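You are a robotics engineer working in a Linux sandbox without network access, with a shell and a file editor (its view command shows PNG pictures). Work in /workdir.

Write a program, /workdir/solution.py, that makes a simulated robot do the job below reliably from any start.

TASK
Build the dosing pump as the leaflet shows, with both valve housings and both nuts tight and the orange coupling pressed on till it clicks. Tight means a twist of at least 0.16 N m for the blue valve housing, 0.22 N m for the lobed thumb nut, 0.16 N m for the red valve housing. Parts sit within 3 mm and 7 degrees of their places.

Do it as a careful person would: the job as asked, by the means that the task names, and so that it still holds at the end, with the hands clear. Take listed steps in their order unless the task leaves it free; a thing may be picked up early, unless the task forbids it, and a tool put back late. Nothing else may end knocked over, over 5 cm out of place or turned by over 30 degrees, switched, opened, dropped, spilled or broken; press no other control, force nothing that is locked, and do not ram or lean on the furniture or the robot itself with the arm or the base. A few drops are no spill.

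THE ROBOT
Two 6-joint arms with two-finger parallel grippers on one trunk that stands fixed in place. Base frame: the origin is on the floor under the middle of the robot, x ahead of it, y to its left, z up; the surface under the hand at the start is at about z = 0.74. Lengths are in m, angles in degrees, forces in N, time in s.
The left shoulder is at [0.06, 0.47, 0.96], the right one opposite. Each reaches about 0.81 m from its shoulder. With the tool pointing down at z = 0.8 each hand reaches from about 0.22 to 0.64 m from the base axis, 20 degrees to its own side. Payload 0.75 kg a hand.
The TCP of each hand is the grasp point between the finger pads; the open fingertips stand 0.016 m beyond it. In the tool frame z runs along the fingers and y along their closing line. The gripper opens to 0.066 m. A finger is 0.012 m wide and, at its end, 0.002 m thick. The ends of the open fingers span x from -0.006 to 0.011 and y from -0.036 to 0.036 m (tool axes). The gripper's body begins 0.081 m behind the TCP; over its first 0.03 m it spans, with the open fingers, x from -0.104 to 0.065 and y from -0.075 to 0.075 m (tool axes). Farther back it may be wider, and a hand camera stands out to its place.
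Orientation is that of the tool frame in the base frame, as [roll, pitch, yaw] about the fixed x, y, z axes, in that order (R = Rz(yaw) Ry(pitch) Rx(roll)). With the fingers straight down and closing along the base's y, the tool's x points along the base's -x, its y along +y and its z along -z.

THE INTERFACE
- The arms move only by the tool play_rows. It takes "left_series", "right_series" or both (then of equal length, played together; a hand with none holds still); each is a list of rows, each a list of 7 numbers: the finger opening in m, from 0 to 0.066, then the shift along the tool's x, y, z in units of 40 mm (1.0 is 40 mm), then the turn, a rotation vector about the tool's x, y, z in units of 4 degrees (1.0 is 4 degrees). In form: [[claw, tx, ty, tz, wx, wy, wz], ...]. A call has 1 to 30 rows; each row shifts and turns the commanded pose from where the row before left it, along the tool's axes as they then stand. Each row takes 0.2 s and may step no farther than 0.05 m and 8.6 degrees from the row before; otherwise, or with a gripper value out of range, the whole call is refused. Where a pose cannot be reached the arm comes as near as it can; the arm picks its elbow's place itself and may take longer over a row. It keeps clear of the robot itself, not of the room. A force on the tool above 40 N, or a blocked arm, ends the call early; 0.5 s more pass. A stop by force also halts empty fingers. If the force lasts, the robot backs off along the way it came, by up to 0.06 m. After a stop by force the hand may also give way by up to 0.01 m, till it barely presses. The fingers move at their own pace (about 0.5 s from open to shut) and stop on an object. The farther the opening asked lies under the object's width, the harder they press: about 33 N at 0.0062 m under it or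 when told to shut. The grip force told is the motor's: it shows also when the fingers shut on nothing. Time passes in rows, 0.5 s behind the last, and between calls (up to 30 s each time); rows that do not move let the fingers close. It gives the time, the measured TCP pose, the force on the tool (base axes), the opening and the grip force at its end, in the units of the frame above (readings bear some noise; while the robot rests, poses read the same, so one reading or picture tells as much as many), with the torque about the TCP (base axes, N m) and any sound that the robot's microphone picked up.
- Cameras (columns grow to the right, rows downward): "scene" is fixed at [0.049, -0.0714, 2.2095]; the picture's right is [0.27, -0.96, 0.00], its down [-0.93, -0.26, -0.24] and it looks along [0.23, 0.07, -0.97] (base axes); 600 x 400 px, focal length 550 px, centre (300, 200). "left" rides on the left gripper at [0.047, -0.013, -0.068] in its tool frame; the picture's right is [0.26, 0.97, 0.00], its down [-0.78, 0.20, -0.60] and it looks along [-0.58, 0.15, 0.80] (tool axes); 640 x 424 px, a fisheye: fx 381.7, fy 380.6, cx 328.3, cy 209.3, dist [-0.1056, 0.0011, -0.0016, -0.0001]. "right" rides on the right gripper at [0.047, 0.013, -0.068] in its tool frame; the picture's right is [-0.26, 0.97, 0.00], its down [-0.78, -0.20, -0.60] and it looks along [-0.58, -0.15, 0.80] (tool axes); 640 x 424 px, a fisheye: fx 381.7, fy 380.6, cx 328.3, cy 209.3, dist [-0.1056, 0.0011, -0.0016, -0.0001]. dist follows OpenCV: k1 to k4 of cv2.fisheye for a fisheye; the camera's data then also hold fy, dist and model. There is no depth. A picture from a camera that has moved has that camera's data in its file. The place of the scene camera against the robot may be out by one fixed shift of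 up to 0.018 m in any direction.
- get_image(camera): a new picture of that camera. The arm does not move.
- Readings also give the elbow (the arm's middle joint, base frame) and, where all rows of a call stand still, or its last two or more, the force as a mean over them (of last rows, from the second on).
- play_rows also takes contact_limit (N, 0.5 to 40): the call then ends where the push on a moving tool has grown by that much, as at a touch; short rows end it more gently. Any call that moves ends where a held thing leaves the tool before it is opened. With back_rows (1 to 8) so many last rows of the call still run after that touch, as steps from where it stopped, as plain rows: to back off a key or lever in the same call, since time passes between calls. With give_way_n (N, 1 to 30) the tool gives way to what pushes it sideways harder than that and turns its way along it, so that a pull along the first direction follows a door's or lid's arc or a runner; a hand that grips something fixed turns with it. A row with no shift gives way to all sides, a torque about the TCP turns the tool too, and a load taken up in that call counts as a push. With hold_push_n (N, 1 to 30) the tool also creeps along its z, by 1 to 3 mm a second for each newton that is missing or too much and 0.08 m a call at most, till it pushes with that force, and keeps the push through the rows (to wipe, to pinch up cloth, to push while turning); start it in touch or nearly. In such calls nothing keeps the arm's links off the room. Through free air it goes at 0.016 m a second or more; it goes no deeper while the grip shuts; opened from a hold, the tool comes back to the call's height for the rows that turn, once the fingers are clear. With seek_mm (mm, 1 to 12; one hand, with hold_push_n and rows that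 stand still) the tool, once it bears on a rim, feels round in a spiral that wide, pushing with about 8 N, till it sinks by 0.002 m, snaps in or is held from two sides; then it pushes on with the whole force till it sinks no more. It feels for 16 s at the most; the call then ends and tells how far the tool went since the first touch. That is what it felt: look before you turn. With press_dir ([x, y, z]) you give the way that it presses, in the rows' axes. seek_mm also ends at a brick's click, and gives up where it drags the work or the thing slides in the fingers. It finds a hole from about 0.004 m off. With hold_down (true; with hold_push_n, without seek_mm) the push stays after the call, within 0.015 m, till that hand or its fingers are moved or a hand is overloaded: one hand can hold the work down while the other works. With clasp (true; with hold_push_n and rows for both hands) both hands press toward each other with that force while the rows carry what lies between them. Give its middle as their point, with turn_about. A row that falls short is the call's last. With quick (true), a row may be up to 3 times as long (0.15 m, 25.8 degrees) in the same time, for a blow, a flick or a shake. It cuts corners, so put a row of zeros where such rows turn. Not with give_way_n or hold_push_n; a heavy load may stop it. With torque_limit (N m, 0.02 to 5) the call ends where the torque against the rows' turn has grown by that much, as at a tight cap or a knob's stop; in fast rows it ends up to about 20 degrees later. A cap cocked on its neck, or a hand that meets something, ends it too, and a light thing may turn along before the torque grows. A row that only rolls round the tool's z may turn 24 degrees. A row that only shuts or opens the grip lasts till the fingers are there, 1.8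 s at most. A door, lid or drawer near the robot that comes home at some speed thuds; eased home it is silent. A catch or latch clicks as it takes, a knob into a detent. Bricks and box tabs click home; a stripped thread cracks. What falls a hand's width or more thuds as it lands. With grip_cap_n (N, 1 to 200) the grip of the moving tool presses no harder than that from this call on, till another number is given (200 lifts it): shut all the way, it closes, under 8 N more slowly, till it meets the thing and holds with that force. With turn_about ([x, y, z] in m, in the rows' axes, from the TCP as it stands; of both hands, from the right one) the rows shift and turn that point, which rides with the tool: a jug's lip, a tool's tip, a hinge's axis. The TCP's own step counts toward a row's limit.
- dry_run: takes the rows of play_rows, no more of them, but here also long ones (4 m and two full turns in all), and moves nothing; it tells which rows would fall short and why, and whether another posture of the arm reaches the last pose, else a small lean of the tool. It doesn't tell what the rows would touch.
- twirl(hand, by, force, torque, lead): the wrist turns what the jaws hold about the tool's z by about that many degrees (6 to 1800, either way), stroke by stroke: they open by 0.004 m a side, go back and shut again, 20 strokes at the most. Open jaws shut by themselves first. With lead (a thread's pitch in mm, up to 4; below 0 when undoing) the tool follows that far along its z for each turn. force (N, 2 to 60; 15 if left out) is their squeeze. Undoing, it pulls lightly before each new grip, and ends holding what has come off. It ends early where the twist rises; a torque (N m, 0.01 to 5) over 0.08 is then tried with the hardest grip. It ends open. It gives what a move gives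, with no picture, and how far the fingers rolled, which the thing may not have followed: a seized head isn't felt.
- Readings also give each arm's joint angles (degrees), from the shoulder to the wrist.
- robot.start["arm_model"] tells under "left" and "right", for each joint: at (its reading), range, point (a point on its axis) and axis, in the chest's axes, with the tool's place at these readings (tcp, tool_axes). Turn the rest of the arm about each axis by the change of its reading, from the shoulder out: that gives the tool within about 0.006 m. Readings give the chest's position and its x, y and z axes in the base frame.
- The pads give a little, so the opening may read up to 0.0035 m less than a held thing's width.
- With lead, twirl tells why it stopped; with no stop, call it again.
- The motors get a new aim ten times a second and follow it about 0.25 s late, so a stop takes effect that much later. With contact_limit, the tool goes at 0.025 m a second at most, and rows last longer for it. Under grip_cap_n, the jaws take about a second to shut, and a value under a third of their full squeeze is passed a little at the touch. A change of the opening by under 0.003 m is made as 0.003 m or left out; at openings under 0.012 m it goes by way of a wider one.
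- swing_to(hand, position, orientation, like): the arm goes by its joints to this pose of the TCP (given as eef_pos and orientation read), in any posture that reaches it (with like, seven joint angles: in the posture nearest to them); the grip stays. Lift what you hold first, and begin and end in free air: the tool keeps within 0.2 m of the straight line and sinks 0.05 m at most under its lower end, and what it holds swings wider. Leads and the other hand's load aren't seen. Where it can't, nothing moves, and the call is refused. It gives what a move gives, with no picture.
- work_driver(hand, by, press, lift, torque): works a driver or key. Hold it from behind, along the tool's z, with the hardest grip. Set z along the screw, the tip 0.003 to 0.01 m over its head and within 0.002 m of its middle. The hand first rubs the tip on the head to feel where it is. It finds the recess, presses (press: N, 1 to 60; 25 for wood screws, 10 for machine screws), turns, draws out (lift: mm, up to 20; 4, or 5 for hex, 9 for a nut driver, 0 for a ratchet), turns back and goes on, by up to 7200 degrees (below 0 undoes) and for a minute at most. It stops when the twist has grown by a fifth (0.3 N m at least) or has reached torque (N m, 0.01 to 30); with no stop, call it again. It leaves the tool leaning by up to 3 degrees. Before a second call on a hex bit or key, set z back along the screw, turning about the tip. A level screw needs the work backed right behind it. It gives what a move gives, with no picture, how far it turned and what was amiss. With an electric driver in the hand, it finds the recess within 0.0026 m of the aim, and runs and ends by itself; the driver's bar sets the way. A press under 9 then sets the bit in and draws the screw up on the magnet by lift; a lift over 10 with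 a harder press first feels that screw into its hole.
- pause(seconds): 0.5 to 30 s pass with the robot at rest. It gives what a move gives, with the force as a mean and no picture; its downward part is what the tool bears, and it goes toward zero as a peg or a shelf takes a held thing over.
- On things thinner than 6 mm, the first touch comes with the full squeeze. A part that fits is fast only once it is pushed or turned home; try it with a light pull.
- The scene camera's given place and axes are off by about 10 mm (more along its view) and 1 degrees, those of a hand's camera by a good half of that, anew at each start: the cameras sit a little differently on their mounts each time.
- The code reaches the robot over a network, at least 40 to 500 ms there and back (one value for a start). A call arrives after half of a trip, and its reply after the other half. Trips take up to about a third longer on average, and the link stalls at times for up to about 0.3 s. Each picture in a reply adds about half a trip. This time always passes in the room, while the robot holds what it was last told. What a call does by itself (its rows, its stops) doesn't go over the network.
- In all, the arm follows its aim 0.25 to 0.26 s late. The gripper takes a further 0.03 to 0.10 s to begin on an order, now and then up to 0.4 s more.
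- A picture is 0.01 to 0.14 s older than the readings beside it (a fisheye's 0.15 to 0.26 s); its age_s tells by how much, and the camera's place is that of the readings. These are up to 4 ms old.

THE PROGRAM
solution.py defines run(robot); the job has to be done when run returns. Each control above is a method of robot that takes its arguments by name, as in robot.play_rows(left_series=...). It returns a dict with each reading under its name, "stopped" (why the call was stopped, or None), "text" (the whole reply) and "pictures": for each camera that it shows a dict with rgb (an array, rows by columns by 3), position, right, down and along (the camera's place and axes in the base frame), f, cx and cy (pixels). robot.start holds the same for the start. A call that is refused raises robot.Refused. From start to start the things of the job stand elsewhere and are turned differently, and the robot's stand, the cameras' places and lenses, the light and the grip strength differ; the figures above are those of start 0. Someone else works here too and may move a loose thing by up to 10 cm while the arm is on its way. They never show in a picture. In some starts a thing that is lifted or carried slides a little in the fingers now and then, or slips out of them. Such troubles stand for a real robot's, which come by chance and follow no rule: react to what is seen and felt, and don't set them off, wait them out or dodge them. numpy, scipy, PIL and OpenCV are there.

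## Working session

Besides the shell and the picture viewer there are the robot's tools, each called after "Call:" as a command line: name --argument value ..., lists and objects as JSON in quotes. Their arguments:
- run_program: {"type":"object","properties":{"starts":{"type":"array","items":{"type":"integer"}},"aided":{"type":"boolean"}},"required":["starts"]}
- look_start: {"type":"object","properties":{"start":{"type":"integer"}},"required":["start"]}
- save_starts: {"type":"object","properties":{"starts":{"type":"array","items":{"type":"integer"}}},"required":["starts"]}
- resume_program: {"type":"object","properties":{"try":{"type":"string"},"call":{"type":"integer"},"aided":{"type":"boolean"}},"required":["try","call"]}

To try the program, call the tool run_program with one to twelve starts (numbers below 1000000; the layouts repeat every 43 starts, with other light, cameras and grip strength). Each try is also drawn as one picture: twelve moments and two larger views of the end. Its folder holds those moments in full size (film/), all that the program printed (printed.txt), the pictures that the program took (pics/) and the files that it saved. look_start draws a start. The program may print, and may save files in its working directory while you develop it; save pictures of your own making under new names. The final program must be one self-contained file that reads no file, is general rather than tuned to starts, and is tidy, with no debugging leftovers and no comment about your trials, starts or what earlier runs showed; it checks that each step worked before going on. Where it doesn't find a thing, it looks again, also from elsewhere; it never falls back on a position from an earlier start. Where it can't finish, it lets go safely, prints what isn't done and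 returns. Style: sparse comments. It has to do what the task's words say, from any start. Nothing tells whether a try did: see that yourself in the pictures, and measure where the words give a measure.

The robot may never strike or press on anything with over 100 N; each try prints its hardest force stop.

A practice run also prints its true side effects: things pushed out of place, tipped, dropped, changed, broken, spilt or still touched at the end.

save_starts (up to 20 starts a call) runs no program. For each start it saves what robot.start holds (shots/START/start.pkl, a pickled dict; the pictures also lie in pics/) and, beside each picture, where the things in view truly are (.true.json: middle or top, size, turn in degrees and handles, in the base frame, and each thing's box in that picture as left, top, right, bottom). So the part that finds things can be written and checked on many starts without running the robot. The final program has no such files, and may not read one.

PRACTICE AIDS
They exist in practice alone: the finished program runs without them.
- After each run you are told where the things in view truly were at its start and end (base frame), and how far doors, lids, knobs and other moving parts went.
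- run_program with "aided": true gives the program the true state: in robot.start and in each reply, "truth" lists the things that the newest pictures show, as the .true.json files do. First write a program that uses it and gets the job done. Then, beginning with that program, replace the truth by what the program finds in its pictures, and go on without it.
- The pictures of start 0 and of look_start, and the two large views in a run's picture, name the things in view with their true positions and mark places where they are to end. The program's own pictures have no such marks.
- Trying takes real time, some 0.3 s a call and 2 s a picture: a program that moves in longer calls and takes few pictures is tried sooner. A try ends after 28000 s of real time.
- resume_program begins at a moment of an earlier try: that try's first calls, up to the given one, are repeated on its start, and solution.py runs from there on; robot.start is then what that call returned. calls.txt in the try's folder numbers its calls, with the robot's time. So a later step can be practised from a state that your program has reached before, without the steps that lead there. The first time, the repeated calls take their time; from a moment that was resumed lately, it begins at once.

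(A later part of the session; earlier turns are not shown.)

Call:
run_program --starts '[1206,1210,1215,1218,1221,1224,1228,1232,1236,1239,1243,1246]'

```text
start 1206: the program ran to its end; ended at 1920 s after 1300 calls; force stops 1, the hardest at 46 N; side effects: none; picture: runs/071_start1206/film.png
truly, at the start (base frame, m): valve seat middle [0.538, 0.331, 0.75], turned 175.0 degrees; valve ball middle [0.391, 0.139, 0.748], turned -33.0 degrees; ball cage middle [0.24, 0.278, 0.751], turned 66.0 degrees; brass spacer middle [0.434, -0.212, 0.745], turned 47.0 degrees; valve seat middle [0.311, 0.288, 0.75], turned 179.0 degrees; valve ball middle [0.515, -0.033, 0.748], turned 49.0 degrees; ball cage middle [0.279, 0.183, 0.751], turned -10.0 degrees; brass spacer middle [0.55, -0.272, 0.745], turned -23.0 degrees; barrel seal middle [0.523, 0.104, 0.744], turned 59.0 degrees; pump barrel middle [0.432, 0.318, 0.777], turned -114.0 degrees; pump piston middle [0.479, 0.028, 0.805], turned -12.0 degrees; rod gland middle [0.542, -0.154, 0.757], turned -88.0 degrees; pump yoke middle [0.257, -0.471, 0.745], turned 132.0 degrees; stroke sleeve middle [0.285, -0.046, 0.751], turned -24.0 degrees; blue valve housing middle [0.405, 0.392, 0.765], turned 70.0 degrees; lobed thumb nut middle [0.246, -0.102, 0.752], turned -11.0 degrees
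truly, at the end (base frame, m): brass spacer middle [0.38, -0.003, 0.874], turned 11.0 degrees; brass spacer middle [0.379, -0.099, 0.873], turned 8.0 degrees; barrel seal middle [0.379, -0.05, 0.772], turned 144.0 degrees; pump barrel middle [0.38, -0.051, 0.813], turned -176.0 degrees; pump piston middle [0.38, -0.051, 0.847], turned -33.0 degrees; rod gland middle [0.38, -0.051, 0.859], turned -54.0 degrees; pump yoke middle [0.38, -0.05, 0.863], turned -91.0 degrees; stroke sleeve middle [0.38, -0.051, 0.887], turned 118.0 degrees; blue valve housing middle [0.381, 0.051, 0.794], turned 9.0 degrees; lobed thumb nut middle [0.379, -0.099, 0.89], turned -147.0 degrees; red valve housing middle [0.378, -0.153, 0.803], turned -5.0 degrees; lobed thumb nut middle [0.38, -0.003, 0.891], turned 30.0 degrees; rod coupling middle [0.38, -0.051, 0.915], turned -13.0 degrees
Done: seat.
Done: ball.
Done: cage.
Done: blue housing.
Done: red housing.
Done: seal.
Done: barrel.
Done: piston.
Done: gland.
Done: yoke.
Done: spacer.
Done: nut.
Done: sleeve.
Done: coupling.
The pump is built.

start 1210: the program ran to its end; ended at 2184 s after 1325 calls; force stops 0; side effects: none; picture: runs/071_start1210/film.png
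truly, at the start (base frame, m): valve seat middle [0.641, 0.226, 0.75], turned 155.0 degrees; valve ball middle [0.548, 0.39, 0.748], turned 39.0 degrees; ball cage middle [0.628, 0.105, 0.751], turned -25.0 degrees; brass spacer middle [0.247, -0.407, 0.745], turned -46.0 degrees; valve seat middle [0.504, -0.116, 0.75], turned -2.0 degrees; valve ball middle [0.307, 0.242, 0.748], turned -5.0 degrees; ball cage middle [0.329, 0.12, 0.751], turned -44.0 degrees; brass spacer middle [0.472, -0.411, 0.745], turned 40.0 degrees; barrel seal middle [0.555, 0.247, 0.744], turned -40.0 degrees; pump barrel middle [0.422, 0.276, 0.777], turned -146.0 degrees; pump piston middle [0.272, -0.193, 0.805], turned -119.0 degrees; rod gland middle [0.518, -0.188, 0.757], turned -91.0 degrees; pump yoke middle [0.352, -0.32, 0.745], turned -59.0 degrees; stroke sleeve middle [0.524, -0.002, 0.751], turned -131.0 degrees; blue valve housing middle [0.457, 0.134, 0.765], turned -107.0 degrees; lobed thumb nut middle [0.579, -0.165, 0.752], turned -25.0 degrees
truly, at the end (base frame, m): brass spacer middle [0.427, -0.1, 0.874], turned 11.0 degrees; brass spacer middle [0.43, -0.004, 0.873], turned 90.0 degrees; barrel seal middle [0.429, -0.052, 0.772], turned -122.0 degrees; pump barrel middle [0.429, -0.052, 0.813], turned 140.0 degrees; pump piston middle [0.429, -0.052, 0.848], turned -126.0 degrees; rod gland middle [0.429, -0.051, 0.859], turned -92.0 degrees; pump yoke middle [0.429, -0.051, 0.863], turned 88.0 degrees; stroke sleeve middle [0.429, -0.052, 0.887], turned -98.0 degrees; blue valve housing middle [0.431, 0.05, 0.794], turned -96.0 degrees; lobed thumb nut middle [0.43, -0.004, 0.89], turned -92.0 degrees; red valve housing middle [0.426, -0.154, 0.803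], turned 137.0 degrees; lobed thumb nut middle [0.428, -0.1, 0.891], turned -70.0 degrees; rod coupling middle [0.429, -0.052, 0.914], turned 120.0 degrees
Done: seat.
Done: ball.
Done: cage.
Done: blue housing.
Trouble: the fingers did not get round the red housing.
Done: red housing.
Done: seal.
Done: barrel.
Done: piston.
Done: gland.
Done: yoke.
Done: spacer.
Done: nut.
Done: sleeve.
Done: coupling.
The pump is built.

start 1215: the program ran to its end; ended at 2283 s after 1490 calls; force stops 2, the hardest at 46 N; side effects: none; picture: runs/071_start1215/film.png
truly, at the start (base frame, m): valve seat middle [0.339, 0.026, 0.75], turned 86.0 degrees; valve ball middle [0.439, 0.392, 0.748], turned -36.0 degrees; ball cage middle [0.492, 0.318, 0.751], turned -147.0 degrees; brass spacer middle [0.507, -0.022, 0.745], turned -55.0 degrees; valve seat middle [0.282, 0.136, 0.75], turned -147.0 degrees; valve ball middle [0.445, 0.228, 0.748], turned -156.0 degrees; ball cage middle [0.31, 0.233, 0.751], turned -62.0 degrees; brass spacer middle [0.537, 0.127, 0.745], turned 47.0 degrees; barrel seal middle [0.549, 0.541, 0.744], turned 107.0 degrees; pump barrel middle [0.342, 0.1, 0.777], turned -169.0 degrees; pump piston middle [0.531, -0.239, 0.805], turned 103.0 degrees; rod gland middle [0.281, -0.027, 0.757], turned 25.0 degrees; pump yoke middle [0.326, -0.254, 0.745], turned -171.0 degrees; stroke sleeve middle [0.335, -0.14, 0.751], turned 31.0 degrees; blue valve housing middle [0.52, 0.418, 0.765], turned 97.0 degrees; lobed thumb nut middle [0.347, -0.364, 0.752], turned -31.0 degrees
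truly, at the end (base frame, m): brass spacer middle [0.422, -0.001, 0.874], turned -105.0 degrees; brass spacer middle [0.427, 0.095, 0.873], turned 130.0 degrees; barrel seal middle [0.425, 0.047, 0.772], turned 27.0 degrees; pump barrel middle [0.424, 0.046, 0.813], turned 163.0 degrees; pump piston middle [0.425, 0.046, 0.847], turned 134.0 degrees; rod gland middle [0.424, 0.047, 0.859], turned 47.0 degrees; pump yoke middle [0.425, 0.047, 0.863], turned 87.0 degrees; stroke sleeve middle [0.424, 0.047, 0.887], turned -7.0 degrees; blue valve housing middle [0.43, 0.148, 0.794], turned 60.0 degrees; lobed thumb nut middle [0.427, 0.095, 0.89], turned -135.0 degrees; red valve housing middle [0.419, -0.055, 0.803], turned 123.0 degrees; lobed thumb nut middle [0.422, -0.001, 0.891], turned -112.0 degrees; rod coupling middle [0.424, 0.047, 0.916], turned 31.0 degrees; ball rest middle [0.395, 0.275, 0.744], turned -90.0 degrees
Done: seat.
Done: ball.
Done: cage.
Done: blue housing.
Trouble: the red housing is no longer there.
Done: red housing.
Done: seal.
Done: barrel.
Done: piston.
Done: gland.
Done: yoke.
Done: spacer.
Done: nut.
Done: sleeve.
Done: coupling.
The pump is built.

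start 1218: the program ran to its end; ended at 2636 s after 1564 calls; force stops 2, the hardest at 43 N; side effects: none; picture: runs/071_start1218/film.png
truly, at the start (base frame, m): valve seat middle [0.368, 0.028, 0.75], turned -32.0 degrees; valve ball middle [0.605, -0.017, 0.748], turned 136.0 degrees; ball cage middle [0.302, -0.086, 0.751], turned 35.0 degrees; brass spacer middle [0.544, -0.151, 0.745], turned -35.0 degrees; valve seat middle [0.523, 0.333, 0.75], turned 45.0 degrees; valve ball middle [0.359, 0.155, 0.748], turned -83.0 degrees; ball cage middle [0.575, 0.085, 0.751], turned 159.0 degrees; brass spacer middle [0.701, -0.298, 0.745], turned -31.0 degrees; barrel seal middle [0.361, 0.226, 0.744], turned -122.0 degrees; pump barrel middle [0.458, 0.296, 0.777], turned 139.0 degrees; pump piston middle [0.493, -0.304, 0.805], turned -35.0 degrees; rod gland middle [0.416, -0.493, 0.757], turned -57.0 degrees; pump yoke middle [0.379, -0.294, 0.745], turned -112.0 degrees; stroke sleeve middle [0.492, -0.367, 0.751], turned -47.0 degrees; blue valve housing middle [0.646, 0.165, 0.765], turned -101.0 degrees; lobed thumb nut middle [0.409, -0.165, 0.752], turned -79.0 degrees
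truly, at the end (base frame, m): brass spacer middle [0.48, -0.097, 0.874], turned -135.0 degrees; brass spacer middle [0.48, -0.002, 0.873], turned -34.0 degrees; barrel seal middle [0.48, -0.05, 0.772], turned 140.0 degrees; pump barrel middle [0.481, -0.05, 0.813], turned -170.0 degrees; pump piston middle [0.48, -0.05, 0.847], turned -4.0 degrees; rod gland middle [0.48, -0.05, 0.859], turned 34.0 degrees; pump yoke middle [0.48, -0.049, 0.863], turned 90.0 degrees; blue valve housing middle [0.481, 0.052, 0.794], turned -94.0 degrees; lobed thumb nut middle [0.48, -0.002, 0.89], turned -171.0 degrees; red valve housing middle [0.48, -0.152, 0.803], turned 170.0 degrees; lobed thumb nut middle [0.48, -0.098, 0.891], turned -38.0 degrees; rod coupling middle [0.48, -0.05, 0.915], turned 110.0 degrees
Done: seat.
Done: ball.
Done: cage.
Done: blue housing.
Done: red housing.
Done: seal.
Done: barrel.
Done: piston.
Trouble: the gland is not in the fingers.
Done: gland.
Done: yoke.
Done: spacer.
Done: nut.
Done: sleeve.
Done: coupling.
The pump is built.

start 1221: the program ran to its end; ended at 2483 s after 1506 calls; force stops 0; side effects: none; picture: runs/071_start1221/film.png
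truly, at the start (base frame, m): valve seat middle [0.315, 0.214, 0.75], turned -32.0 degrees; valve ball middle [0.566, 0.146, 0.748], turned -71.0 degrees; ball cage middle [0.542, 0.399, 0.751], turned -11.0 degrees; brass spacer middle [0.451, -0.367, 0.745], turned 148.0 degrees; valve seat middle [0.379, 0.554, 0.75], turned -122.0 degrees; valve ball middle [0.385, 0.489, 0.748], turned 111.0 degrees; ball cage middle [0.618, 0.408, 0.751], turned 52.0 degrees; brass spacer middle [0.397, -0.055, 0.745], turned -155.0 degrees; barrel seal middle [0.382, 0.124, 0.744], turned 51.0 degrees; pump barrel middle [0.629, 0.238, 0.777], turned -1.0 degrees; pump piston middle [0.426, -0.311, 0.805], turned 55.0 degrees; rod gland middle [0.61, 0.052, 0.757], turned -116.0 degrees; pump yoke middle [0.526, -0.223, 0.745], turned -138.0 degrees; stroke sleeve middle [0.353, -0.224, 0.751], turned 85.0 degrees; blue valve housing middle [0.342, 0.271, 0.765], turned -101.0 degrees; lobed thumb nut middle [0.652, -0.209, 0.752], turned -82.0 degrees
truly, at the end (base frame, m): brass spacer middle [0.476, 0.002, 0.874], turned 66.0 degrees; brass spacer middle [0.478, 0.097, 0.873], turned -173.0 degrees; barrel seal middle [0.477, 0.049, 0.772], turned 28.0 degrees; pump barrel middle [0.478, 0.049, 0.813], turned -30.0 degrees; rod gland middle [0.478, 0.049, 0.859], turned -141.0 degrees; pump yoke middle [0.478, 0.049, 0.863], turned -91.0 degrees; stroke sleeve middle [0.478, 0.049, 0.887], turned 25.0 degrees; blue valve housing middle [0.479, 0.151, 0.794], turned -161.0 degrees; lobed thumb nut middle [0.476, 0.001, 0.891], turned 154.0 degrees; red valve housing middle [0.475, -0.053, 0.803], turned 80.0 degrees; lobed thumb nut middle [0.478, 0.097, 0.89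], turned -53.0 degrees; rod coupling middle [0.478, 0.05, 0.915], turned -100.0 degrees; ball rest middle [0.445, 0.275, 0.744], turned -90.0 degrees
Done: seat.
Done: ball.
Done: cage.
Trouble: the blue housing is not in the fingers.
Done: blue housing.
Done: red housing.
Done: seal.
Done: barrel.
Done: piston.
Done: gland.
Done: yoke.
Done: spacer.
Done: nut.
Done: sleeve.
Done: coupling.
The pump is built.

start 1224: the program ran to its end; ended at 2572 s after 1512 calls; force stops 1, the hardest at 51 N; side effects: none; picture: runs/071_start1224/film.png
truly, at the start (base frame, m): valve seat middle [0.361, -0.087, 0.75], turned -84.0 degrees; valve ball middle [0.419, -0.191, 0.748], turned 22.0 degrees; ball cage middle [0.5, 0.003, 0.751], turned 64.0 degrees; brass spacer middle [0.403, -0.401, 0.745], turned -105.0 degrees; valve seat middle [0.317, 0.162, 0.75], turned 41.0 degrees; valve ball middle [0.571, 0.003, 0.748], turned 157.0 degrees; ball cage middle [0.562, -0.2, 0.751], turned -138.0 degrees; brass spacer middle [0.354, -0.419, 0.745], turned -156.0 degrees; barrel seal middle [0.486, 0.191, 0.744], turned 96.0 degrees; pump barrel middle [0.691, 0.153, 0.777], turned -165.0 degrees; pump piston middle [0.609, -0.258, 0.805], turned -10.0 degrees; rod gland middle [0.616, -0.433, 0.757], turned -137.0 degrees; pump yoke middle [0.331, -0.218, 0.745], turned -82.0 degrees; stroke sleeve middle [0.472, -0.402, 0.751], turned -68.0 degrees; blue valve housing middle [0.565, 0.286, 0.765], turned -101.0 degrees; lobed thumb nut middle [0.569, -0.51, 0.752], turned 2.0 degrees
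truly, at the end (base frame, m): brass spacer middle [0.475, -0.251, 0.873], turned -61.0 degrees; barrel seal middle [0.474, -0.202, 0.772], turned 85.0 degrees; pump barrel middle [0.474, -0.202, 0.813], turned -152.0 degrees; pump piston middle [0.474, -0.202, 0.847], turned -8.0 degrees; rod gland middle [0.474, -0.202, 0.859], turned -141.0 degrees; pump yoke middle [0.475, -0.202, 0.863], turned -90.0 degrees; stroke sleeve middle [0.474, -0.202, 0.887], turned -50.0 degrees; blue valve housing middle [0.473, -0.1, 0.794], turned 166.0 degrees; lobed thumb nut middle [0.474, -0.154, 0.892], turned -78.0 degrees; red valve housing middle [0.476, -0.304, 0.803], turned -164.0 degrees; lobed thumb nut middle [0.475, -0.25, 0.89], turned -102.0 degrees; rod coupling middle [0.474, -0.202, 0.914], turned -86.0 degrees
Done: seat.
Done: ball.
Done: cage.
Done: blue housing.
Trouble: the arm was stopped on its way.
Done: red housing.
Done: seal.
Done: barrel.
Done: piston.
Done: gland.
Done: yoke.
Done: spacer.
Done: nut.
Done: sleeve.
Done: coupling.
The pump is built.

start 1228: the program ran to its end; ended at 2195 s after 1558 calls; force stops 2, the hardest at 50 N; side effects: none; picture: runs/071_start1228/film.png
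truly, at the start (base frame, m): valve seat middle [0.54, 0.403, 0.75], turned -62.0 degrees; valve ball middle [0.29, 0.14, 0.748], turned 116.0 degrees; ball cage middle [0.458, -0.268, 0.751], turned -124.0 degrees; brass spacer middle [0.288, -0.098, 0.745], turned -22.0 degrees; valve seat middle [0.353, 0.289, 0.75], turned 174.0 degrees; valve ball middle [0.352, 0.123, 0.748], turned 38.0 degrees; ball cage middle [0.494, 0.432, 0.751], turned 97.0 degrees; brass spacer middle [0.313, 0.03, 0.745], turned -134.0 degrees; barrel seal middle [0.66, 0.262, 0.744], turned -91.0 degrees; pump barrel middle [0.584, 0.328, 0.777], turned 141.0 degrees; pump piston middle [0.48, -0.333, 0.805], turned 84.0 degrees; rod gland middle [0.588, -0.056, 0.757], turned -144.0 degrees; pump yoke middle [0.374, -0.347, 0.745], turned -82.0 degrees; stroke sleeve middle [0.54, 0.005, 0.751], turned -52.0 degrees; blue valve housing middle [0.596, 0.13, 0.765], turned -26.0 degrees; lobed thumb nut middle [0.463, -0.494, 0.752], turned 59.0 degrees
truly, at the end (base frame, m): brass spacer middle [0.464, -0.11, 0.874], turned -13.0 degrees; barrel seal middle [0.465, -0.063, 0.772], turned -147.0 degrees; pump barrel middle [0.465, -0.063, 0.813], turned 86.0 degrees; pump piston middle [0.465, -0.063, 0.847], turned 114.0 degrees; rod gland middle [0.465, -0.063, 0.859], turned 163.0 degrees; pump yoke middle [0.464, -0.062, 0.863], turned -91.0 degrees; blue valve housing middle [0.466, 0.039, 0.794], turned -16.0 degrees; lobed thumb nut middle [0.464, -0.11, 0.891], turned -41.0 degrees; red valve housing middle [0.464, -0.165, 0.803], turned 154.0 degrees; lobed thumb nut middle [0.465, -0.014, 0.89], turned -63.0 degrees; rod coupling middle [0.465, -0.063, 0.914],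 turned -94.0 degrees
Done: seat.
Done: ball.
Done: cage.
Done: blue housing.
Done: red housing.
Done: seal.
Done: barrel.
Done: piston.
Done: gland.
Done: yoke.
Done: spacer.
Done: nut.
Done: sleeve.
Done: coupling.
The pump is built.

start 1232: the program ran to its end; ended at 2243 s after 1383 calls; force stops 0; side effects: none; picture: runs/071_start1232/film.png
truly, at the start (base frame, m): valve seat middle [0.523, 0.199, 0.75], turned -43.0 degrees; valve ball middle [0.339, 0.308, 0.748], turned 61.0 degrees; ball cage middle [0.567, 0.108, 0.751], turned 167.0 degrees; brass spacer middle [0.505, 0.079, 0.745], turned 61.0 degrees; valve seat middle [0.263, -0.004, 0.75], turned 131.0 degrees; valve ball middle [0.487, 0.022, 0.748], turned 3.0 degrees; ball cage middle [0.351, 0.123, 0.751], turned 106.0 degrees; brass spacer middle [0.311, 0.049, 0.745], turned -83.0 degrees; barrel seal middle [0.352, 0.184, 0.744], turned -3.0 degrees; pump barrel middle [0.494, 0.263, 0.777], turned -97.0 degrees; pump piston middle [0.359, -0.437, 0.805], turned 137.0 degrees; rod gland middle [0.494, -0.179, 0.757], turned 46.0 degrees; pump yoke middle [0.321, -0.285, 0.745], turned 109.0 degrees; stroke sleeve middle [0.334, -0.063, 0.751], turned 178.0 degrees; blue valve housing middle [0.487, 0.369, 0.765], turned -72.0 degrees; lobed thumb nut middle [0.546, 0.001, 0.752], turned -87.0 degrees
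truly, at the end (base frame, m): brass spacer middle [0.408, 0.01, 0.874], turned -77.0 degrees; barrel seal middle [0.411, 0.058, 0.772], turned -54.0 degrees; pump barrel middle [0.411, 0.058, 0.813], turned -159.0 degrees; rod gland middle [0.411, 0.058, 0.859], turned 90.0 degrees; pump yoke middle [0.411, 0.058, 0.863], turned -93.0 degrees; stroke sleeve middle [0.41, 0.058, 0.887], turned -177.0 degrees; blue valve housing middle [0.415, 0.159, 0.794], turned -95.0 degrees; lobed thumb nut middle [0.413, 0.106, 0.891], turned 161.0 degrees; red valve housing middle [0.406, -0.044, 0.803], turned -99.0 degrees; lobed thumb nut middle [0.408, 0.01, 0.891], turned 77.0 degrees; rod coupling middle [0.411, 0.058, 0.915], turned 134.0 degrees; ball rest middle [0.395, 0.275, 0.744], turned -90.0 degrees
Done: seat.
Done: ball.
Done: cage.
Done: blue housing.
Done: red housing.
Done: seal.
Done: barrel.
Done: piston.
Done: gland.
Done: yoke.
Done: spacer.
Done: nut.
Done: sleeve.
Done: coupling.
The pump is built.

start 1236: the program ran to its end; ended at 2241 s after 1410 calls; force stops 0; side effects: none; picture: runs/071_start1236/film.png
truly, at the start (base frame, m): valve seat middle [0.505, 0.156, 0.75], turned -50.0 degrees; valve ball middle [0.564, 0.253, 0.748], turned -156.0 degrees; ball cage middle [0.491, 0.351, 0.751], turned -52.0 degrees; brass spacer middle [0.482, -0.38, 0.745], turned -29.0 degrees; valve seat middle [0.415, 0.387, 0.75], turned 19.0 degrees; valve ball middle [0.368, 0.168, 0.748], turned -39.0 degrees; ball cage middle [0.55, -0.004, 0.751], turned -130.0 degrees; brass spacer middle [0.368, -0.5, 0.745], turned 29.0 degrees; barrel seal middle [0.327, 0.081, 0.744], turned -150.0 degrees; pump barrel middle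 [0.482, 0.237, 0.777], turned -174.0 degrees; pump piston middle [0.594, -0.128, 0.805], turned -60.0 degrees; rod gland middle [0.373, -0.128, 0.757], turned -137.0 degrees; pump yoke middle [0.354, -0.307, 0.745], turned 68.0 degrees; stroke sleeve middle [0.416, -0.475, 0.751], turned -178.0 degrees; blue valve housing middle [0.572, 0.082, 0.765], turned -22.0 degrees; lobed thumb nut middle [0.563, -0.229, 0.752], turned -38.0 degrees
truly, at the end (base frame, m): brass spacer middle [0.462, -0.061, 0.873], turned 2.0 degrees; brass spacer middle [0.458, -0.157, 0.874], turned 92.0 degrees; barrel seal middle [0.46, -0.11, 0.772], turned -43.0 degrees; pump barrel middle [0.46, -0.109, 0.813], turned 13.0 degrees; pump piston middle [0.46, -0.109, 0.847], turned -46.0 degrees; rod gland middle [0.46, -0.109, 0.859], turned -113.0 degrees; pump yoke middle [0.46, -0.108, 0.863], turned -92.0 degrees; stroke sleeve middle [0.46, -0.108, 0.887], turned -133.0 degrees; blue valve housing middle [0.464, -0.007, 0.794], turned -11.0 degrees; lobed thumb nut middle [0.459, -0.157, 0.891], turned 166.0 degrees; red valve housing middle [0.457, -0.211, 0.803], turned 128.0 degrees; lobed thumb nut middle [0.462, -0.061, 0.89], turned -152.0 degrees; rod coupling middle [0.46, -0.109, 0.914], turned -166.0 degrees
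Done: seat.
Done: ball.
Done: cage.
Trouble: the blue housing is not in the fingers.
Done: blue housing.
Done: red housing.
Done: seal.
Done: barrel.
Done: piston.
Done: gland.
Done: yoke.
Done: spacer.
Done: nut.
Done: sleeve.
Done: coupling.
The pump is built.

start 1239: the program ran to its end; ended at 1792 s after 1215 calls; force stops 0; side effects: none; picture: runs/071_start1239/film.png
truly, at the start (base frame, m): valve seat middle [0.475, 0.201, 0.75], turned -151.0 degrees; valve ball middle [0.425, 0.191, 0.748], turned 60.0 degrees; ball cage middle [0.491, 0.087, 0.751], turned 4.0 degrees; brass spacer middle [0.306, -0.173, 0.745], turned -65.0 degrees; valve seat middle [0.472, -0.082, 0.75], turned -153.0 degrees; valve ball middle [0.46, -0.042, 0.748], turned -174.0 degrees; ball cage middle [0.214, 0.02, 0.751], turned -44.0 degrees; brass spacer middle [0.218, -0.112, 0.745], turned -42.0 degrees; barrel seal middle [0.571, 0.069, 0.744], turned -110.0 degrees; pump barrel middle [0.253, 0.298, 0.777], turned -38.0 degrees; pump piston middle [0.526, -0.276, 0.805], turned 3.0 degrees; rod gland middle [0.229, -0.203, 0.757], turned 109.0 degrees; pump yoke middle [0.303, -0.314, 0.745], turned -89.0 degrees; stroke sleeve middle [0.526, -0.145, 0.751], turned 110.0 degrees; blue valve housing middle [0.249, 0.189, 0.765], turned 139.0 degrees; lobed thumb nut middle [0.399, -0.464, 0.752], turned 101.0 degrees
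truly, at the end (base frame, m): brass spacer middle [0.378, -0.148, 0.874], turned -3.0 degrees; brass spacer middle [0.379, -0.052, 0.873], turned 42.0 degrees; barrel seal middle [0.378, -0.1, 0.772], turned -144.0 degrees; pump barrel middle [0.379, -0.101, 0.813], turned 24.0 degrees; pump piston middle [0.379, -0.101, 0.847], turned 27.0 degrees; rod gland middle [0.379, -0.101, 0.859], turned 13.0 degrees; pump yoke middle [0.379, -0.1, 0.863], turned -91.0 degrees; stroke sleeve middle [0.379, -0.101, 0.887], turned 148.0 degrees; blue valve housing middle [0.379, 0.002, 0.794], turned -110.0 degrees; lobed thumb nut middle [0.379, -0.052, 0.89], turned 34.0 degrees; red valve housing middle [0.378, -0.202, 0.803], turned 143.0 degrees; lobed thumb nut middle [0.379, -0.148, 0.891], turned 74.0 degrees; rod coupling middle [0.379, -0.101, 0.914], turned -175.0 degrees
Done: seat.
Done: ball.
Done: cage.
Done: blue housing.
Done: red housing.
Done: seal.
Done: barrel.
Done: piston.
Done: gland.
Done: yoke.
Done: spacer.
Done: nut.
Done: sleeve.
Done: coupling.
The pump is built.

start 1243: the program ran to its end; ended at 2117 s after 1328 calls; force stops 0; side effects: none; picture: runs/071_start1243/film.png
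truly, at the start (base frame, m): valve seat middle [0.471, 0.038, 0.75], turned -163.0 degrees; valve ball middle [0.404, 0.426, 0.748], turned 94.0 degrees; ball cage middle [0.427, 0.29, 0.751], turned -62.0 degrees; brass spacer middle [0.312, 0.065, 0.745], turned 65.0 degrees; valve seat middle [0.249, 0.359, 0.75], turned 164.0 degrees; valve ball middle [0.413, 0.487, 0.748], turned 112.0 degrees; ball cage middle [0.331, 0.416, 0.751], turned -166.0 degrees; brass spacer middle [0.29, -0.246, 0.745], turned -170.0 degrees; barrel seal middle [0.511, 0.151, 0.744], turned 156.0 degrees; pump barrel middle [0.317, 0.483, 0.777], turned -78.0 degrees; pump piston middle [0.53, 0.071, 0.805], turned -111.0 degrees; rod gland middle [0.257, -0.387, 0.757], turned 109.0 degrees; pump yoke middle [0.408, -0.13, 0.745], turned -60.0 degrees; stroke sleeve middle [0.517, -0.112, 0.751], turned 96.0 degrees; blue valve housing middle [0.219, 0.29, 0.765], turned 75.0 degrees; lobed thumb nut middle [0.334, -0.36, 0.752], turned 16.0 degrees
truly, at the end (base frame, m): brass spacer middle [0.379, 0.146, 0.874], turned -45.0 degrees; brass spacer middle [0.378, 0.051, 0.873], turned 101.0 degrees; barrel seal middle [0.378, 0.099, 0.772], turned 74.0 degrees; pump barrel middle [0.378, 0.099, 0.813], turned -170.0 degrees; pump piston middle [0.379, 0.099, 0.847], turned -119.0 degrees; rod gland middle [0.378, 0.099, 0.859], turned 56.0 degrees; pump yoke middle [0.378, 0.099, 0.863], turned -91.0 degrees; stroke sleeve middle [0.379, 0.099, 0.887], turned 116.0 degrees; blue valve housing middle [0.379, 0.201, 0.794], turned -148.0 degrees; lobed thumb nut middle [0.378, 0.051, 0.89], turned -180.0 degrees; red valve housing middle [0.377, -0.003, 0.803], turned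 25.0 degrees; lobed thumb nut middle [0.379, 0.147, 0.891], turned 170.0 degrees; rod coupling middle [0.379, 0.099, 0.915], turned 65.0 degrees; ball rest middle [0.345, 0.325, 0.744], turned -90.0 degrees
Done: seat.
Done: ball.
Done: cage.
Done: blue housing.
Done: red housing.
Done: seal.
Done: barrel.
Done: piston.
Done: gland.
Done: yoke.
Done: spacer.
Done: nut.
Done: sleeve.
Done: coupling.
The pump is built.

start 1246: the program ran to its end; ended at 1313 s after 944 calls; force stops 0; side effects: none; picture: runs/071_start1246/film.png
truly, at the start (base frame, m): valve seat middle [0.549, -0.268, 0.75], turned 48.0 degrees; valve ball middle [0.336, 0.05, 0.748], turned -83.0 degrees; ball cage middle [0.239, -0.082, 0.751], turned 166.0 degrees; brass spacer middle [0.508, -0.414, 0.745], turned 63.0 degrees; valve seat middle [0.333, 0.255, 0.75], turned 57.0 degrees; valve ball middle [0.494, -0.309, 0.748], turned -18.0 degrees; ball cage middle [0.409, 0.072, 0.751], turned -102.0 degrees; brass spacer middle [0.295, -0.151, 0.745], turned 13.0 degrees; barrel seal middle [0.505, -0.038, 0.744], turned -22.0 degrees; pump barrel middle [0.567, 0.091, 0.777], turned 45.0 degrees; pump piston middle [0.423, -0.613, 0.805], turned -24.0 degrees; rod gland middle [0.273, -0.603, 0.757], turned -59.0 degrees; pump yoke middle [0.308, -0.362, 0.745], turned -173.0 degrees; stroke sleeve middle [0.494, -0.592, 0.751], turned 63.0 degrees; blue valve housing middle [0.267, 0.092, 0.765], turned -5.0 degrees; lobed thumb nut middle [0.303, -0.269, 0.752], turned 146.0 degrees
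truly, at the end (base frame, m): brass spacer middle [0.508, -0.414, 0.745], turned 63.0 degrees; brass spacer middle [0.295, -0.151, 0.745], turned 13.0 degrees; barrel seal middle [0.43, -0.25, 0.772], turned 152.0 degrees; pump barrel middle [0.43, -0.25, 0.813], turned -95.0 degrees; pump piston middle [0.423, -0.613, 0.805], turned -24.0 degrees; rod gland middle [0.273, -0.603, 0.757], turned -59.0 degrees; pump yoke middle [0.308, -0.362, 0.745], turned -173.0 degrees; stroke sleeve middle [0.494, -0.592, 0.751], turned 63.0 degrees; blue valve housing middle [0.429, -0.148, 0.794], turned -153.0 degrees; lobed thumb nut middle [0.303, -0.269, 0.752], turned 146.0 degrees; red valve housing middle [0.43, -0.352, 0.803], turned -36.0 degrees; lobed thumb nut middle [0.432, -0.546, 0.752], turned -175.0 degrees; rod coupling middle [0.388, -0.718, 0.752], turned 117.0 degrees; pump block middle [0.429, -0.25, 0.814], turned -90.0 degrees
Done: seat.
Done: ball.
Done: cage.
Done: blue housing.
Done: red housing.
Done: seal.
Trouble: the arm was stopped on its way.
Done: barrel.
Trouble: no piston is to be seen.
Stopped: no piston is to be seen. Not done: piston, gland, yoke, spacer, nut, sleeve, coupling
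```

```bash
cd /workdir; cat dev/mont.py; ls runs/071_start1246 runs/071_start1246/film; ls runs/071_start1246/pics | grep -c png; ls runs | python3 -c "
import sys
print([r.strip() for r in sys.stdin if int(r.split('start')[1])%43==42])"; python3 - <<'E'
import glob,cv2,numpy as np
ims=[]
for s in (1206,1210,1215,1218,1221,1224,1228,1232,1236,1239,1243):
    f=sorted(glob.glob(f'runs/071_start{s}/pics/*t.png'))[-1]; im=cv2.imread(f); cv2.putText(im,str(s),(8,28),0,0.9,(0,0,255),2); ims.append(im)
ims.append(ims[0]*0)
cv2.imwrite('/tmp/a.png',cv2.resize(np.vstack([np.hstack(ims[i:i+3]) for i in range(0,12,3)]),None,fx=0.85,fy=0.85,interpolation=cv2.INTER_AREA))
E
```

```text
import sys,glob
from PIL import Image, ImageDraw
def mont(files,out,cols=3,scale=1.0,rot=False):
    ims=[Image.open(f).convert('RGB') for f in files]
    if rot: ims=[i.rotate(180) for i in ims]
    ims=[i.resize((int(i.width*scale),int(i.height*scale)),Image.LANCZOS) for i in ims]
    w=max(i.width for i in ims);h=max(i.height for i in ims)
    W=Image.new('RGB',(w*cols,h*((len(ims)+cols-1)//cols)))
    for k,(m,f) in enumerate(zip(ims,files)):
        ImageDraw.Draw(m).text((3,3),f.split('/')[-1],fill=(255,255,0))
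        W.paste(m,(k%cols*w,k//cols*h))
    W.save(out)
if __name__=='__main__':
    mont(sys.argv[4:],'/tmp/a.png',int(sys.argv[1]),float(sys.argv[2]),sys.argv[3]=='r')
runs/071_start1246:
calls.txt
film
film.png
pics
printed.txt
solution.py

runs/071_start1246/film:
00_0s.png
01_38s.png
02_74s.png
03_144s.png
04_216s.png
05_329s.png
06_457s.png
07_630s.png
08_820s.png
09_1010s.png
10_1184s.png
11_1313s.png
205
['064_start42', '065_start300', '071_start1246']
```

View /tmp/a.png

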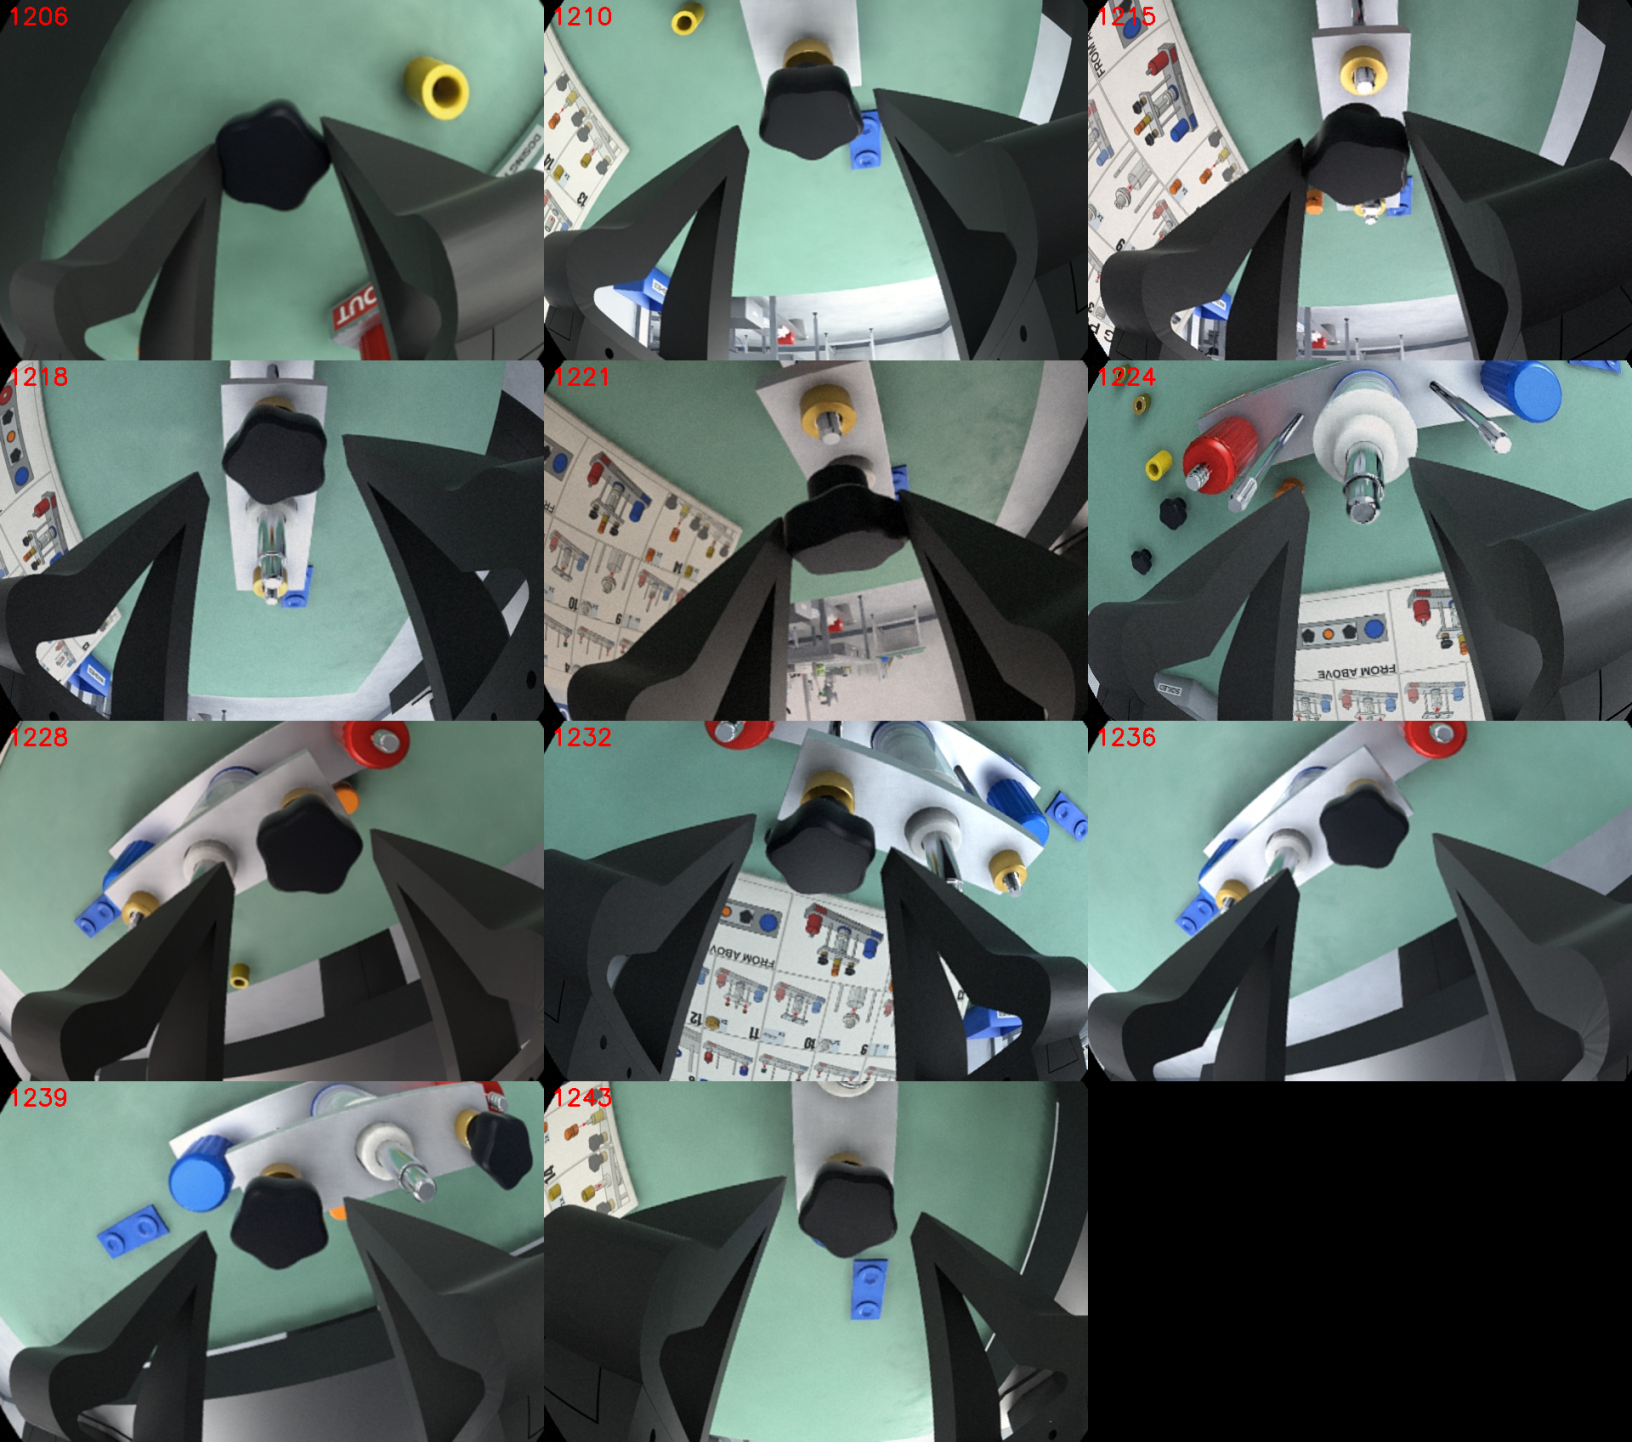

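View /workdir/runs/071_start1246/film.png

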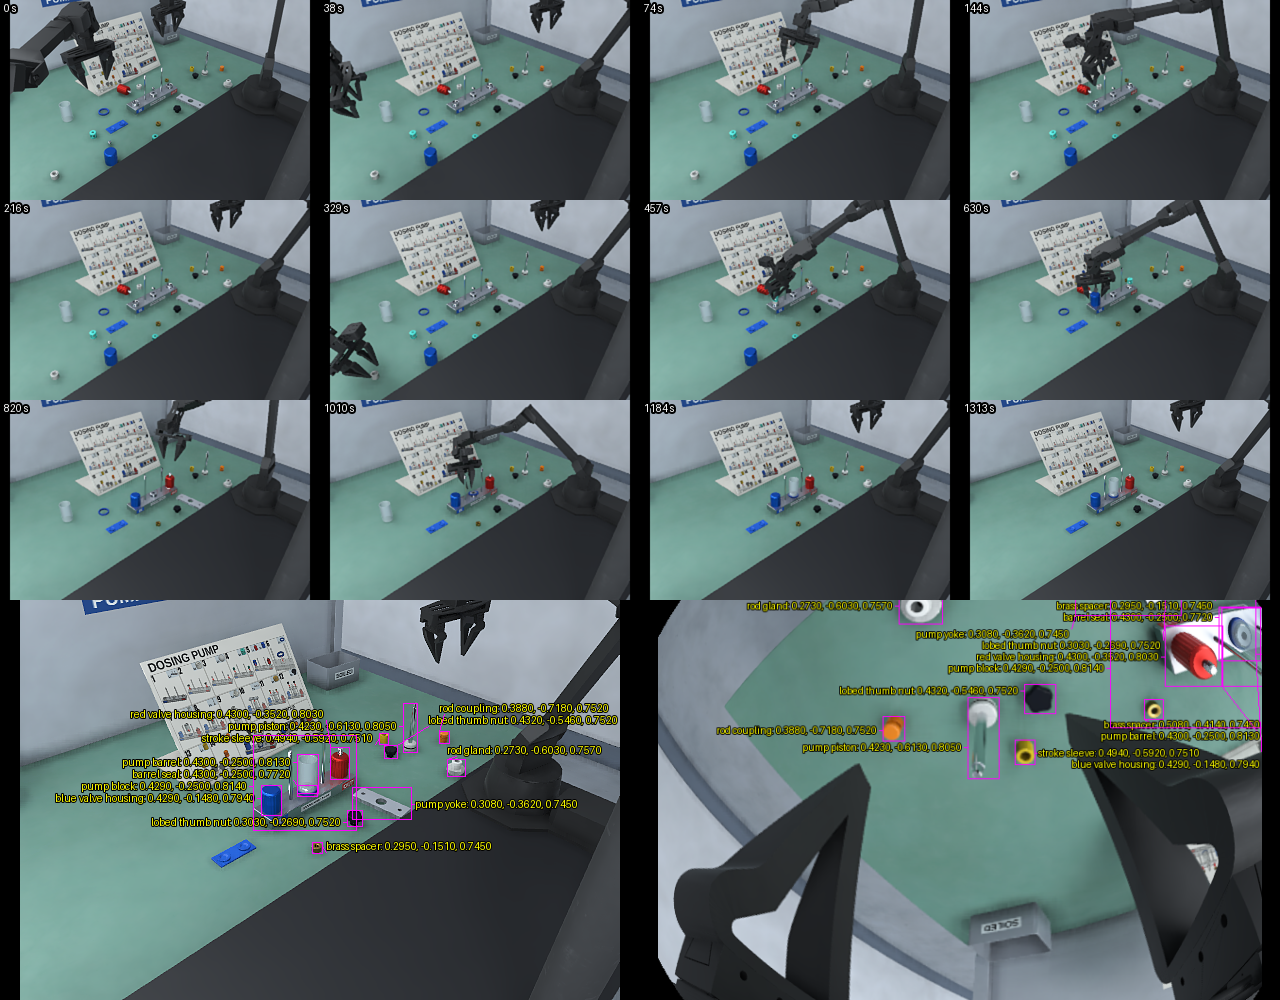

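```bash
cd /workdir; python3 - <<'E'
import glob,cv2,os,numpy as np
ims=[]
for s in (1206,1210,1215,1218,1221,1224,1228,1232,1236,1239,1243):
    im=cv2.imread(f'runs/071_start{s}/film.png')[600:1000,0:640].copy(); 
    f=sorted(glob.glob(f'runs/071_start{s}/pics/*t.png'),key=lambda p:int(os.path.basename(p).split('_')[0]))[-1]; im=cv2.imread(f); cv2.putText(im,str(s),(8,28),0,0.9,(0,0,255),2); ims.append(im)
ims.append(ims[0]*0)
cv2.imwrite('/tmp/a.png',cv2.resize(np.vstack([np.hstack(ims[i:i+3]) for i in range(0,12,3)]),None,fx=0.85,fy=0.85,interpolation=cv2.INTER_AREA))
E
ls dev/*.py | tr '\n' ' '; cat dev/fake.py; head -c 1500 runs/071_start1246/calls.txt; ls runs/071_start1246/pics | head -12; cat runs/071_start1246/pics/$(ls runs/071_start1246/pics | grep json | sed -n 5p); cat runs/064_start42/printed.txt | tail -2; tail -2 runs/065_start300/printed.txt
```

```text
dev/ba0.py dev/ba1.py dev/ba2.py dev/ba3.py dev/base.py dev/calls.py dev/col.py dev/e1.py dev/e2.py dev/e_tmp.py dev/ed.py dev/exp1.py dev/exp2.py dev/exp3.py dev/exp4.py dev/exp5.py dev/exp6.py dev/exp7.py dev/exp8.py dev/fake.py dev/final.py dev/fit0.py dev/geo.py dev/jumps.py dev/kin.py dev/m.py dev/m2.py dev/m_drop.py dev/m_far.py dev/m_probe.py dev/m_rev.py dev/m_slip.py dev/mkset.py dev/mont.py dev/offline.py dev/p_swing.py dev/plot.py dev/r_base.py dev/resurvey.py dev/rp.py dev/sol.py dev/t_89.py dev/t_90.py dev/t_91.py dev/t_aim.py dev/t_aim_s.py dev/t_b20.py dev/t_ball.py dev/t_bar.py dev/t_base.py dev/t_cage.py dev/t_cal.py dev/t_cov.py dev/t_dims.py dev/t_drop.py dev/t_ease.py dev/t_edge.py dev/t_find.py dev/t_g.py dev/t_grasp.py dev/t_hold.py dev/t_hover.py dev/t_jump.py dev/t_look.py dev/t_nat.py dev/t_nut.py dev/t_nut2.py dev/t_nv.py dev/t_nv2.py dev/t_plan.py dev/t_plat.py dev/t_prof.py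 dev/t_push.py dev/t_red.py dev/t_rim.py dev/t_seal.py dev/t_shape.py dev/t_side.py dev/t_slip.py dev/t_sv.py dev/t_syn.py dev/t_tmp.py dev/t_tw.py dev/t_w.py dev/t_way.py dev/t_x.py dev/t_yk.py dev/tr.py dev/tru.py dev/v1.py dev/v2.py dev/v_base.py dev/wrap.py dev/x1.py import sys,pickle,time; sys.path.insert(0,'/workdir/dev')
from sol import *
np.set_printoptions(precision=2,suppress=True,linewidth=200)
class Fake:
    def __init__(s,start): s.start=start
NAMES={'valve seat':'seat','valve ball':'ball','ball cage':'cage','brass spacer':'spacer','barrel seal':'seal','pump barrel':'barrel','pump piston':'piston','rod gland':'gland','pump yoke':'yoke','stroke sleeve':'sleeve','blue valve housing':'blue','red valve housing':'red','lobed thumb nut':'nut'}
def load(path):
    s,rec=pickle.load(open(path,'rb')); r=Fake(s); arms={n:Arm(r,n) for n in ('left','right')}; views=[]; truth={}
    for n,reply,pic,tr in rec:
        a=arms[n]; a.note(reply)
        if a.mount is None: a.mount=inv(a.read)@camera_frame(pic)
        views.append(View(a,pic))
        for t in tr or []: truth[tuple(t['centre'])]=(NAMES.get(t['name'],t['name']),np.array(t['centre'])*1000,t)
    return list(arms.values()),views,list(truth.values())
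def draw(view,bodies,up=1,box=None,hid=False):
    im=view.rgb.copy()
    if hid: im[view.hidden]=im[view.hidden]//2+np.uint8([60,0,60])
    o=np.zeros(2)
    if box is not None: im=im[box[1]:box[3],box[0]:box[2]]; o=np.array(box[:2])
    im=cv2.resize(im,None,fx=up,fy=up,interpolation=cv2.INTER_CUBIC)
    for b in bodies:
        P,_=b.shape.outline(apply(inv(b.pose),view.eye),3*view.scale(b.middle)); P=apply(b.pose,P); P=P[view.shows(P,[x for x in bodies if x is not b])]
        for u in (view.project(P)-o+0.5)*up-0.5: cv2.circle(im,tuple(np.int32(np.round(u))),1 if up>1 else 0,(255,0,255),-1)
    return im
def save(ims,cols,path='/tmp/a.png',flip=True,scale=1):
    h=max(i.shape[0] for i in ims); w=max(i.shape[1] for i in ims); W=np.zeros((h*((len(ims)+cols-1)//cols),w*cols,3),np.uint8)
    for k,i in enumerate(ims): W[k//cols*h:k//cols*h+i.shape[0],k%cols*w:k%cols*w+i.shape[1]]=i[::-1,::-1] if flip else i
    cv2.imwrite(path,cv2.resize(W,None,fx=scale,fy=scale,interpolation=cv2.INTER_AREA)[...,::-1])
1 4.0 s play_rows
2 6.1 s play_rows
3 8.3 s play_rows
4 8.7 s get_image
5 10.7 s play_rows
6 11.1 s get_image
7 13.7 s play_rows
8 14.1 s get_image
9 16.9 s play_rows
10 17.4 s get_image
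11 20.0 s play_rows
12 20.4 s get_image
13 22.8 s play_rows
14 23.2 s get_image
15 26.2 s play_rows
16 26.6 s get_image
17 30.4 s play_rows
18 30.8 s get_image
19 33.3 s play_rows
20 33.6 s get_image
21 38.1 s play_rows
22 38.5 s get_image
23 41.1 s play_rows
24 43.3 s play_rows
25 43.7 s get_image
26 45.7 s play_rows
27 46.1 s get_image
28 48.7 s play_rows
29 49.2 s get_image
30 52.0 s play_rows
31 52.4 s get_image
32 55.0 s play_rows
33 55.4 s get_image
34 57.9 s play_rows
35 58.3 s get_image
36 61.3 s play_rows
37 61.7 s get_image
38 65.5 s play_rows
39 65.9 s get_image
40 68.3 s play_rows
41 68.8 s get_image
42 73.2 s play_rows
43 73.6 s get_image
44 76.2 s play_rows
45 93.8 s play_rows
46 94.3 s get_image
47 96.3 s play_rows
48 96.7 s get_image
49 99.3 s play_rows
50 99.7 s get_image
51 102.7 s play_rows
52 103.1 s get_image
53 105.7 s play_rows
54 106.1 s get_image
55 108.3 s play_rows
56 108.7 s get_image
57 111.7 s play_rows
58 112.2 s get_image
59 116.0 s play_rows
60 116.5 s get_image
61 118.7 s play_rows
62 119.1 s get_image
63 123.7 s play_rows
64 124.1 s get_image
65 126.7 s play_rows
66 128.9 s play_rows
67 129.3 s get_image
68 131.3 s play_rows
69 131.7 s get_image
70 134.3 s play_rows
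71 134.7 s get_image
72 137.7 s play_rows
73 138.1 s get_image
74 140.7 s play_rows
75 141.1 000_left.json
000_left.png
000_right.json
000_right.png
000_scene.json
000_scene.png
005_left.json
005_left.png
007_left.json
007_left.png
010_left.json
010_left.png
{"position": [0.2241, 0.4971, 1.0505], "right": [-0.5618, 0.8261, 0.0464], "down": [0.7621, 0.4948, 0.4175], "along": [0.3219, 0.2699, -0.9075], "f": 381.7, "cx": 328.3, "cy": 209.3, "fy": 380.6, "dist": [-0.1056, 0.0011, -0.0016, -0.0001], "model": "fisheye", "age_s": 0.19}Done: coupling.
The pump is built.
Done: coupling.
The pump is built.
```

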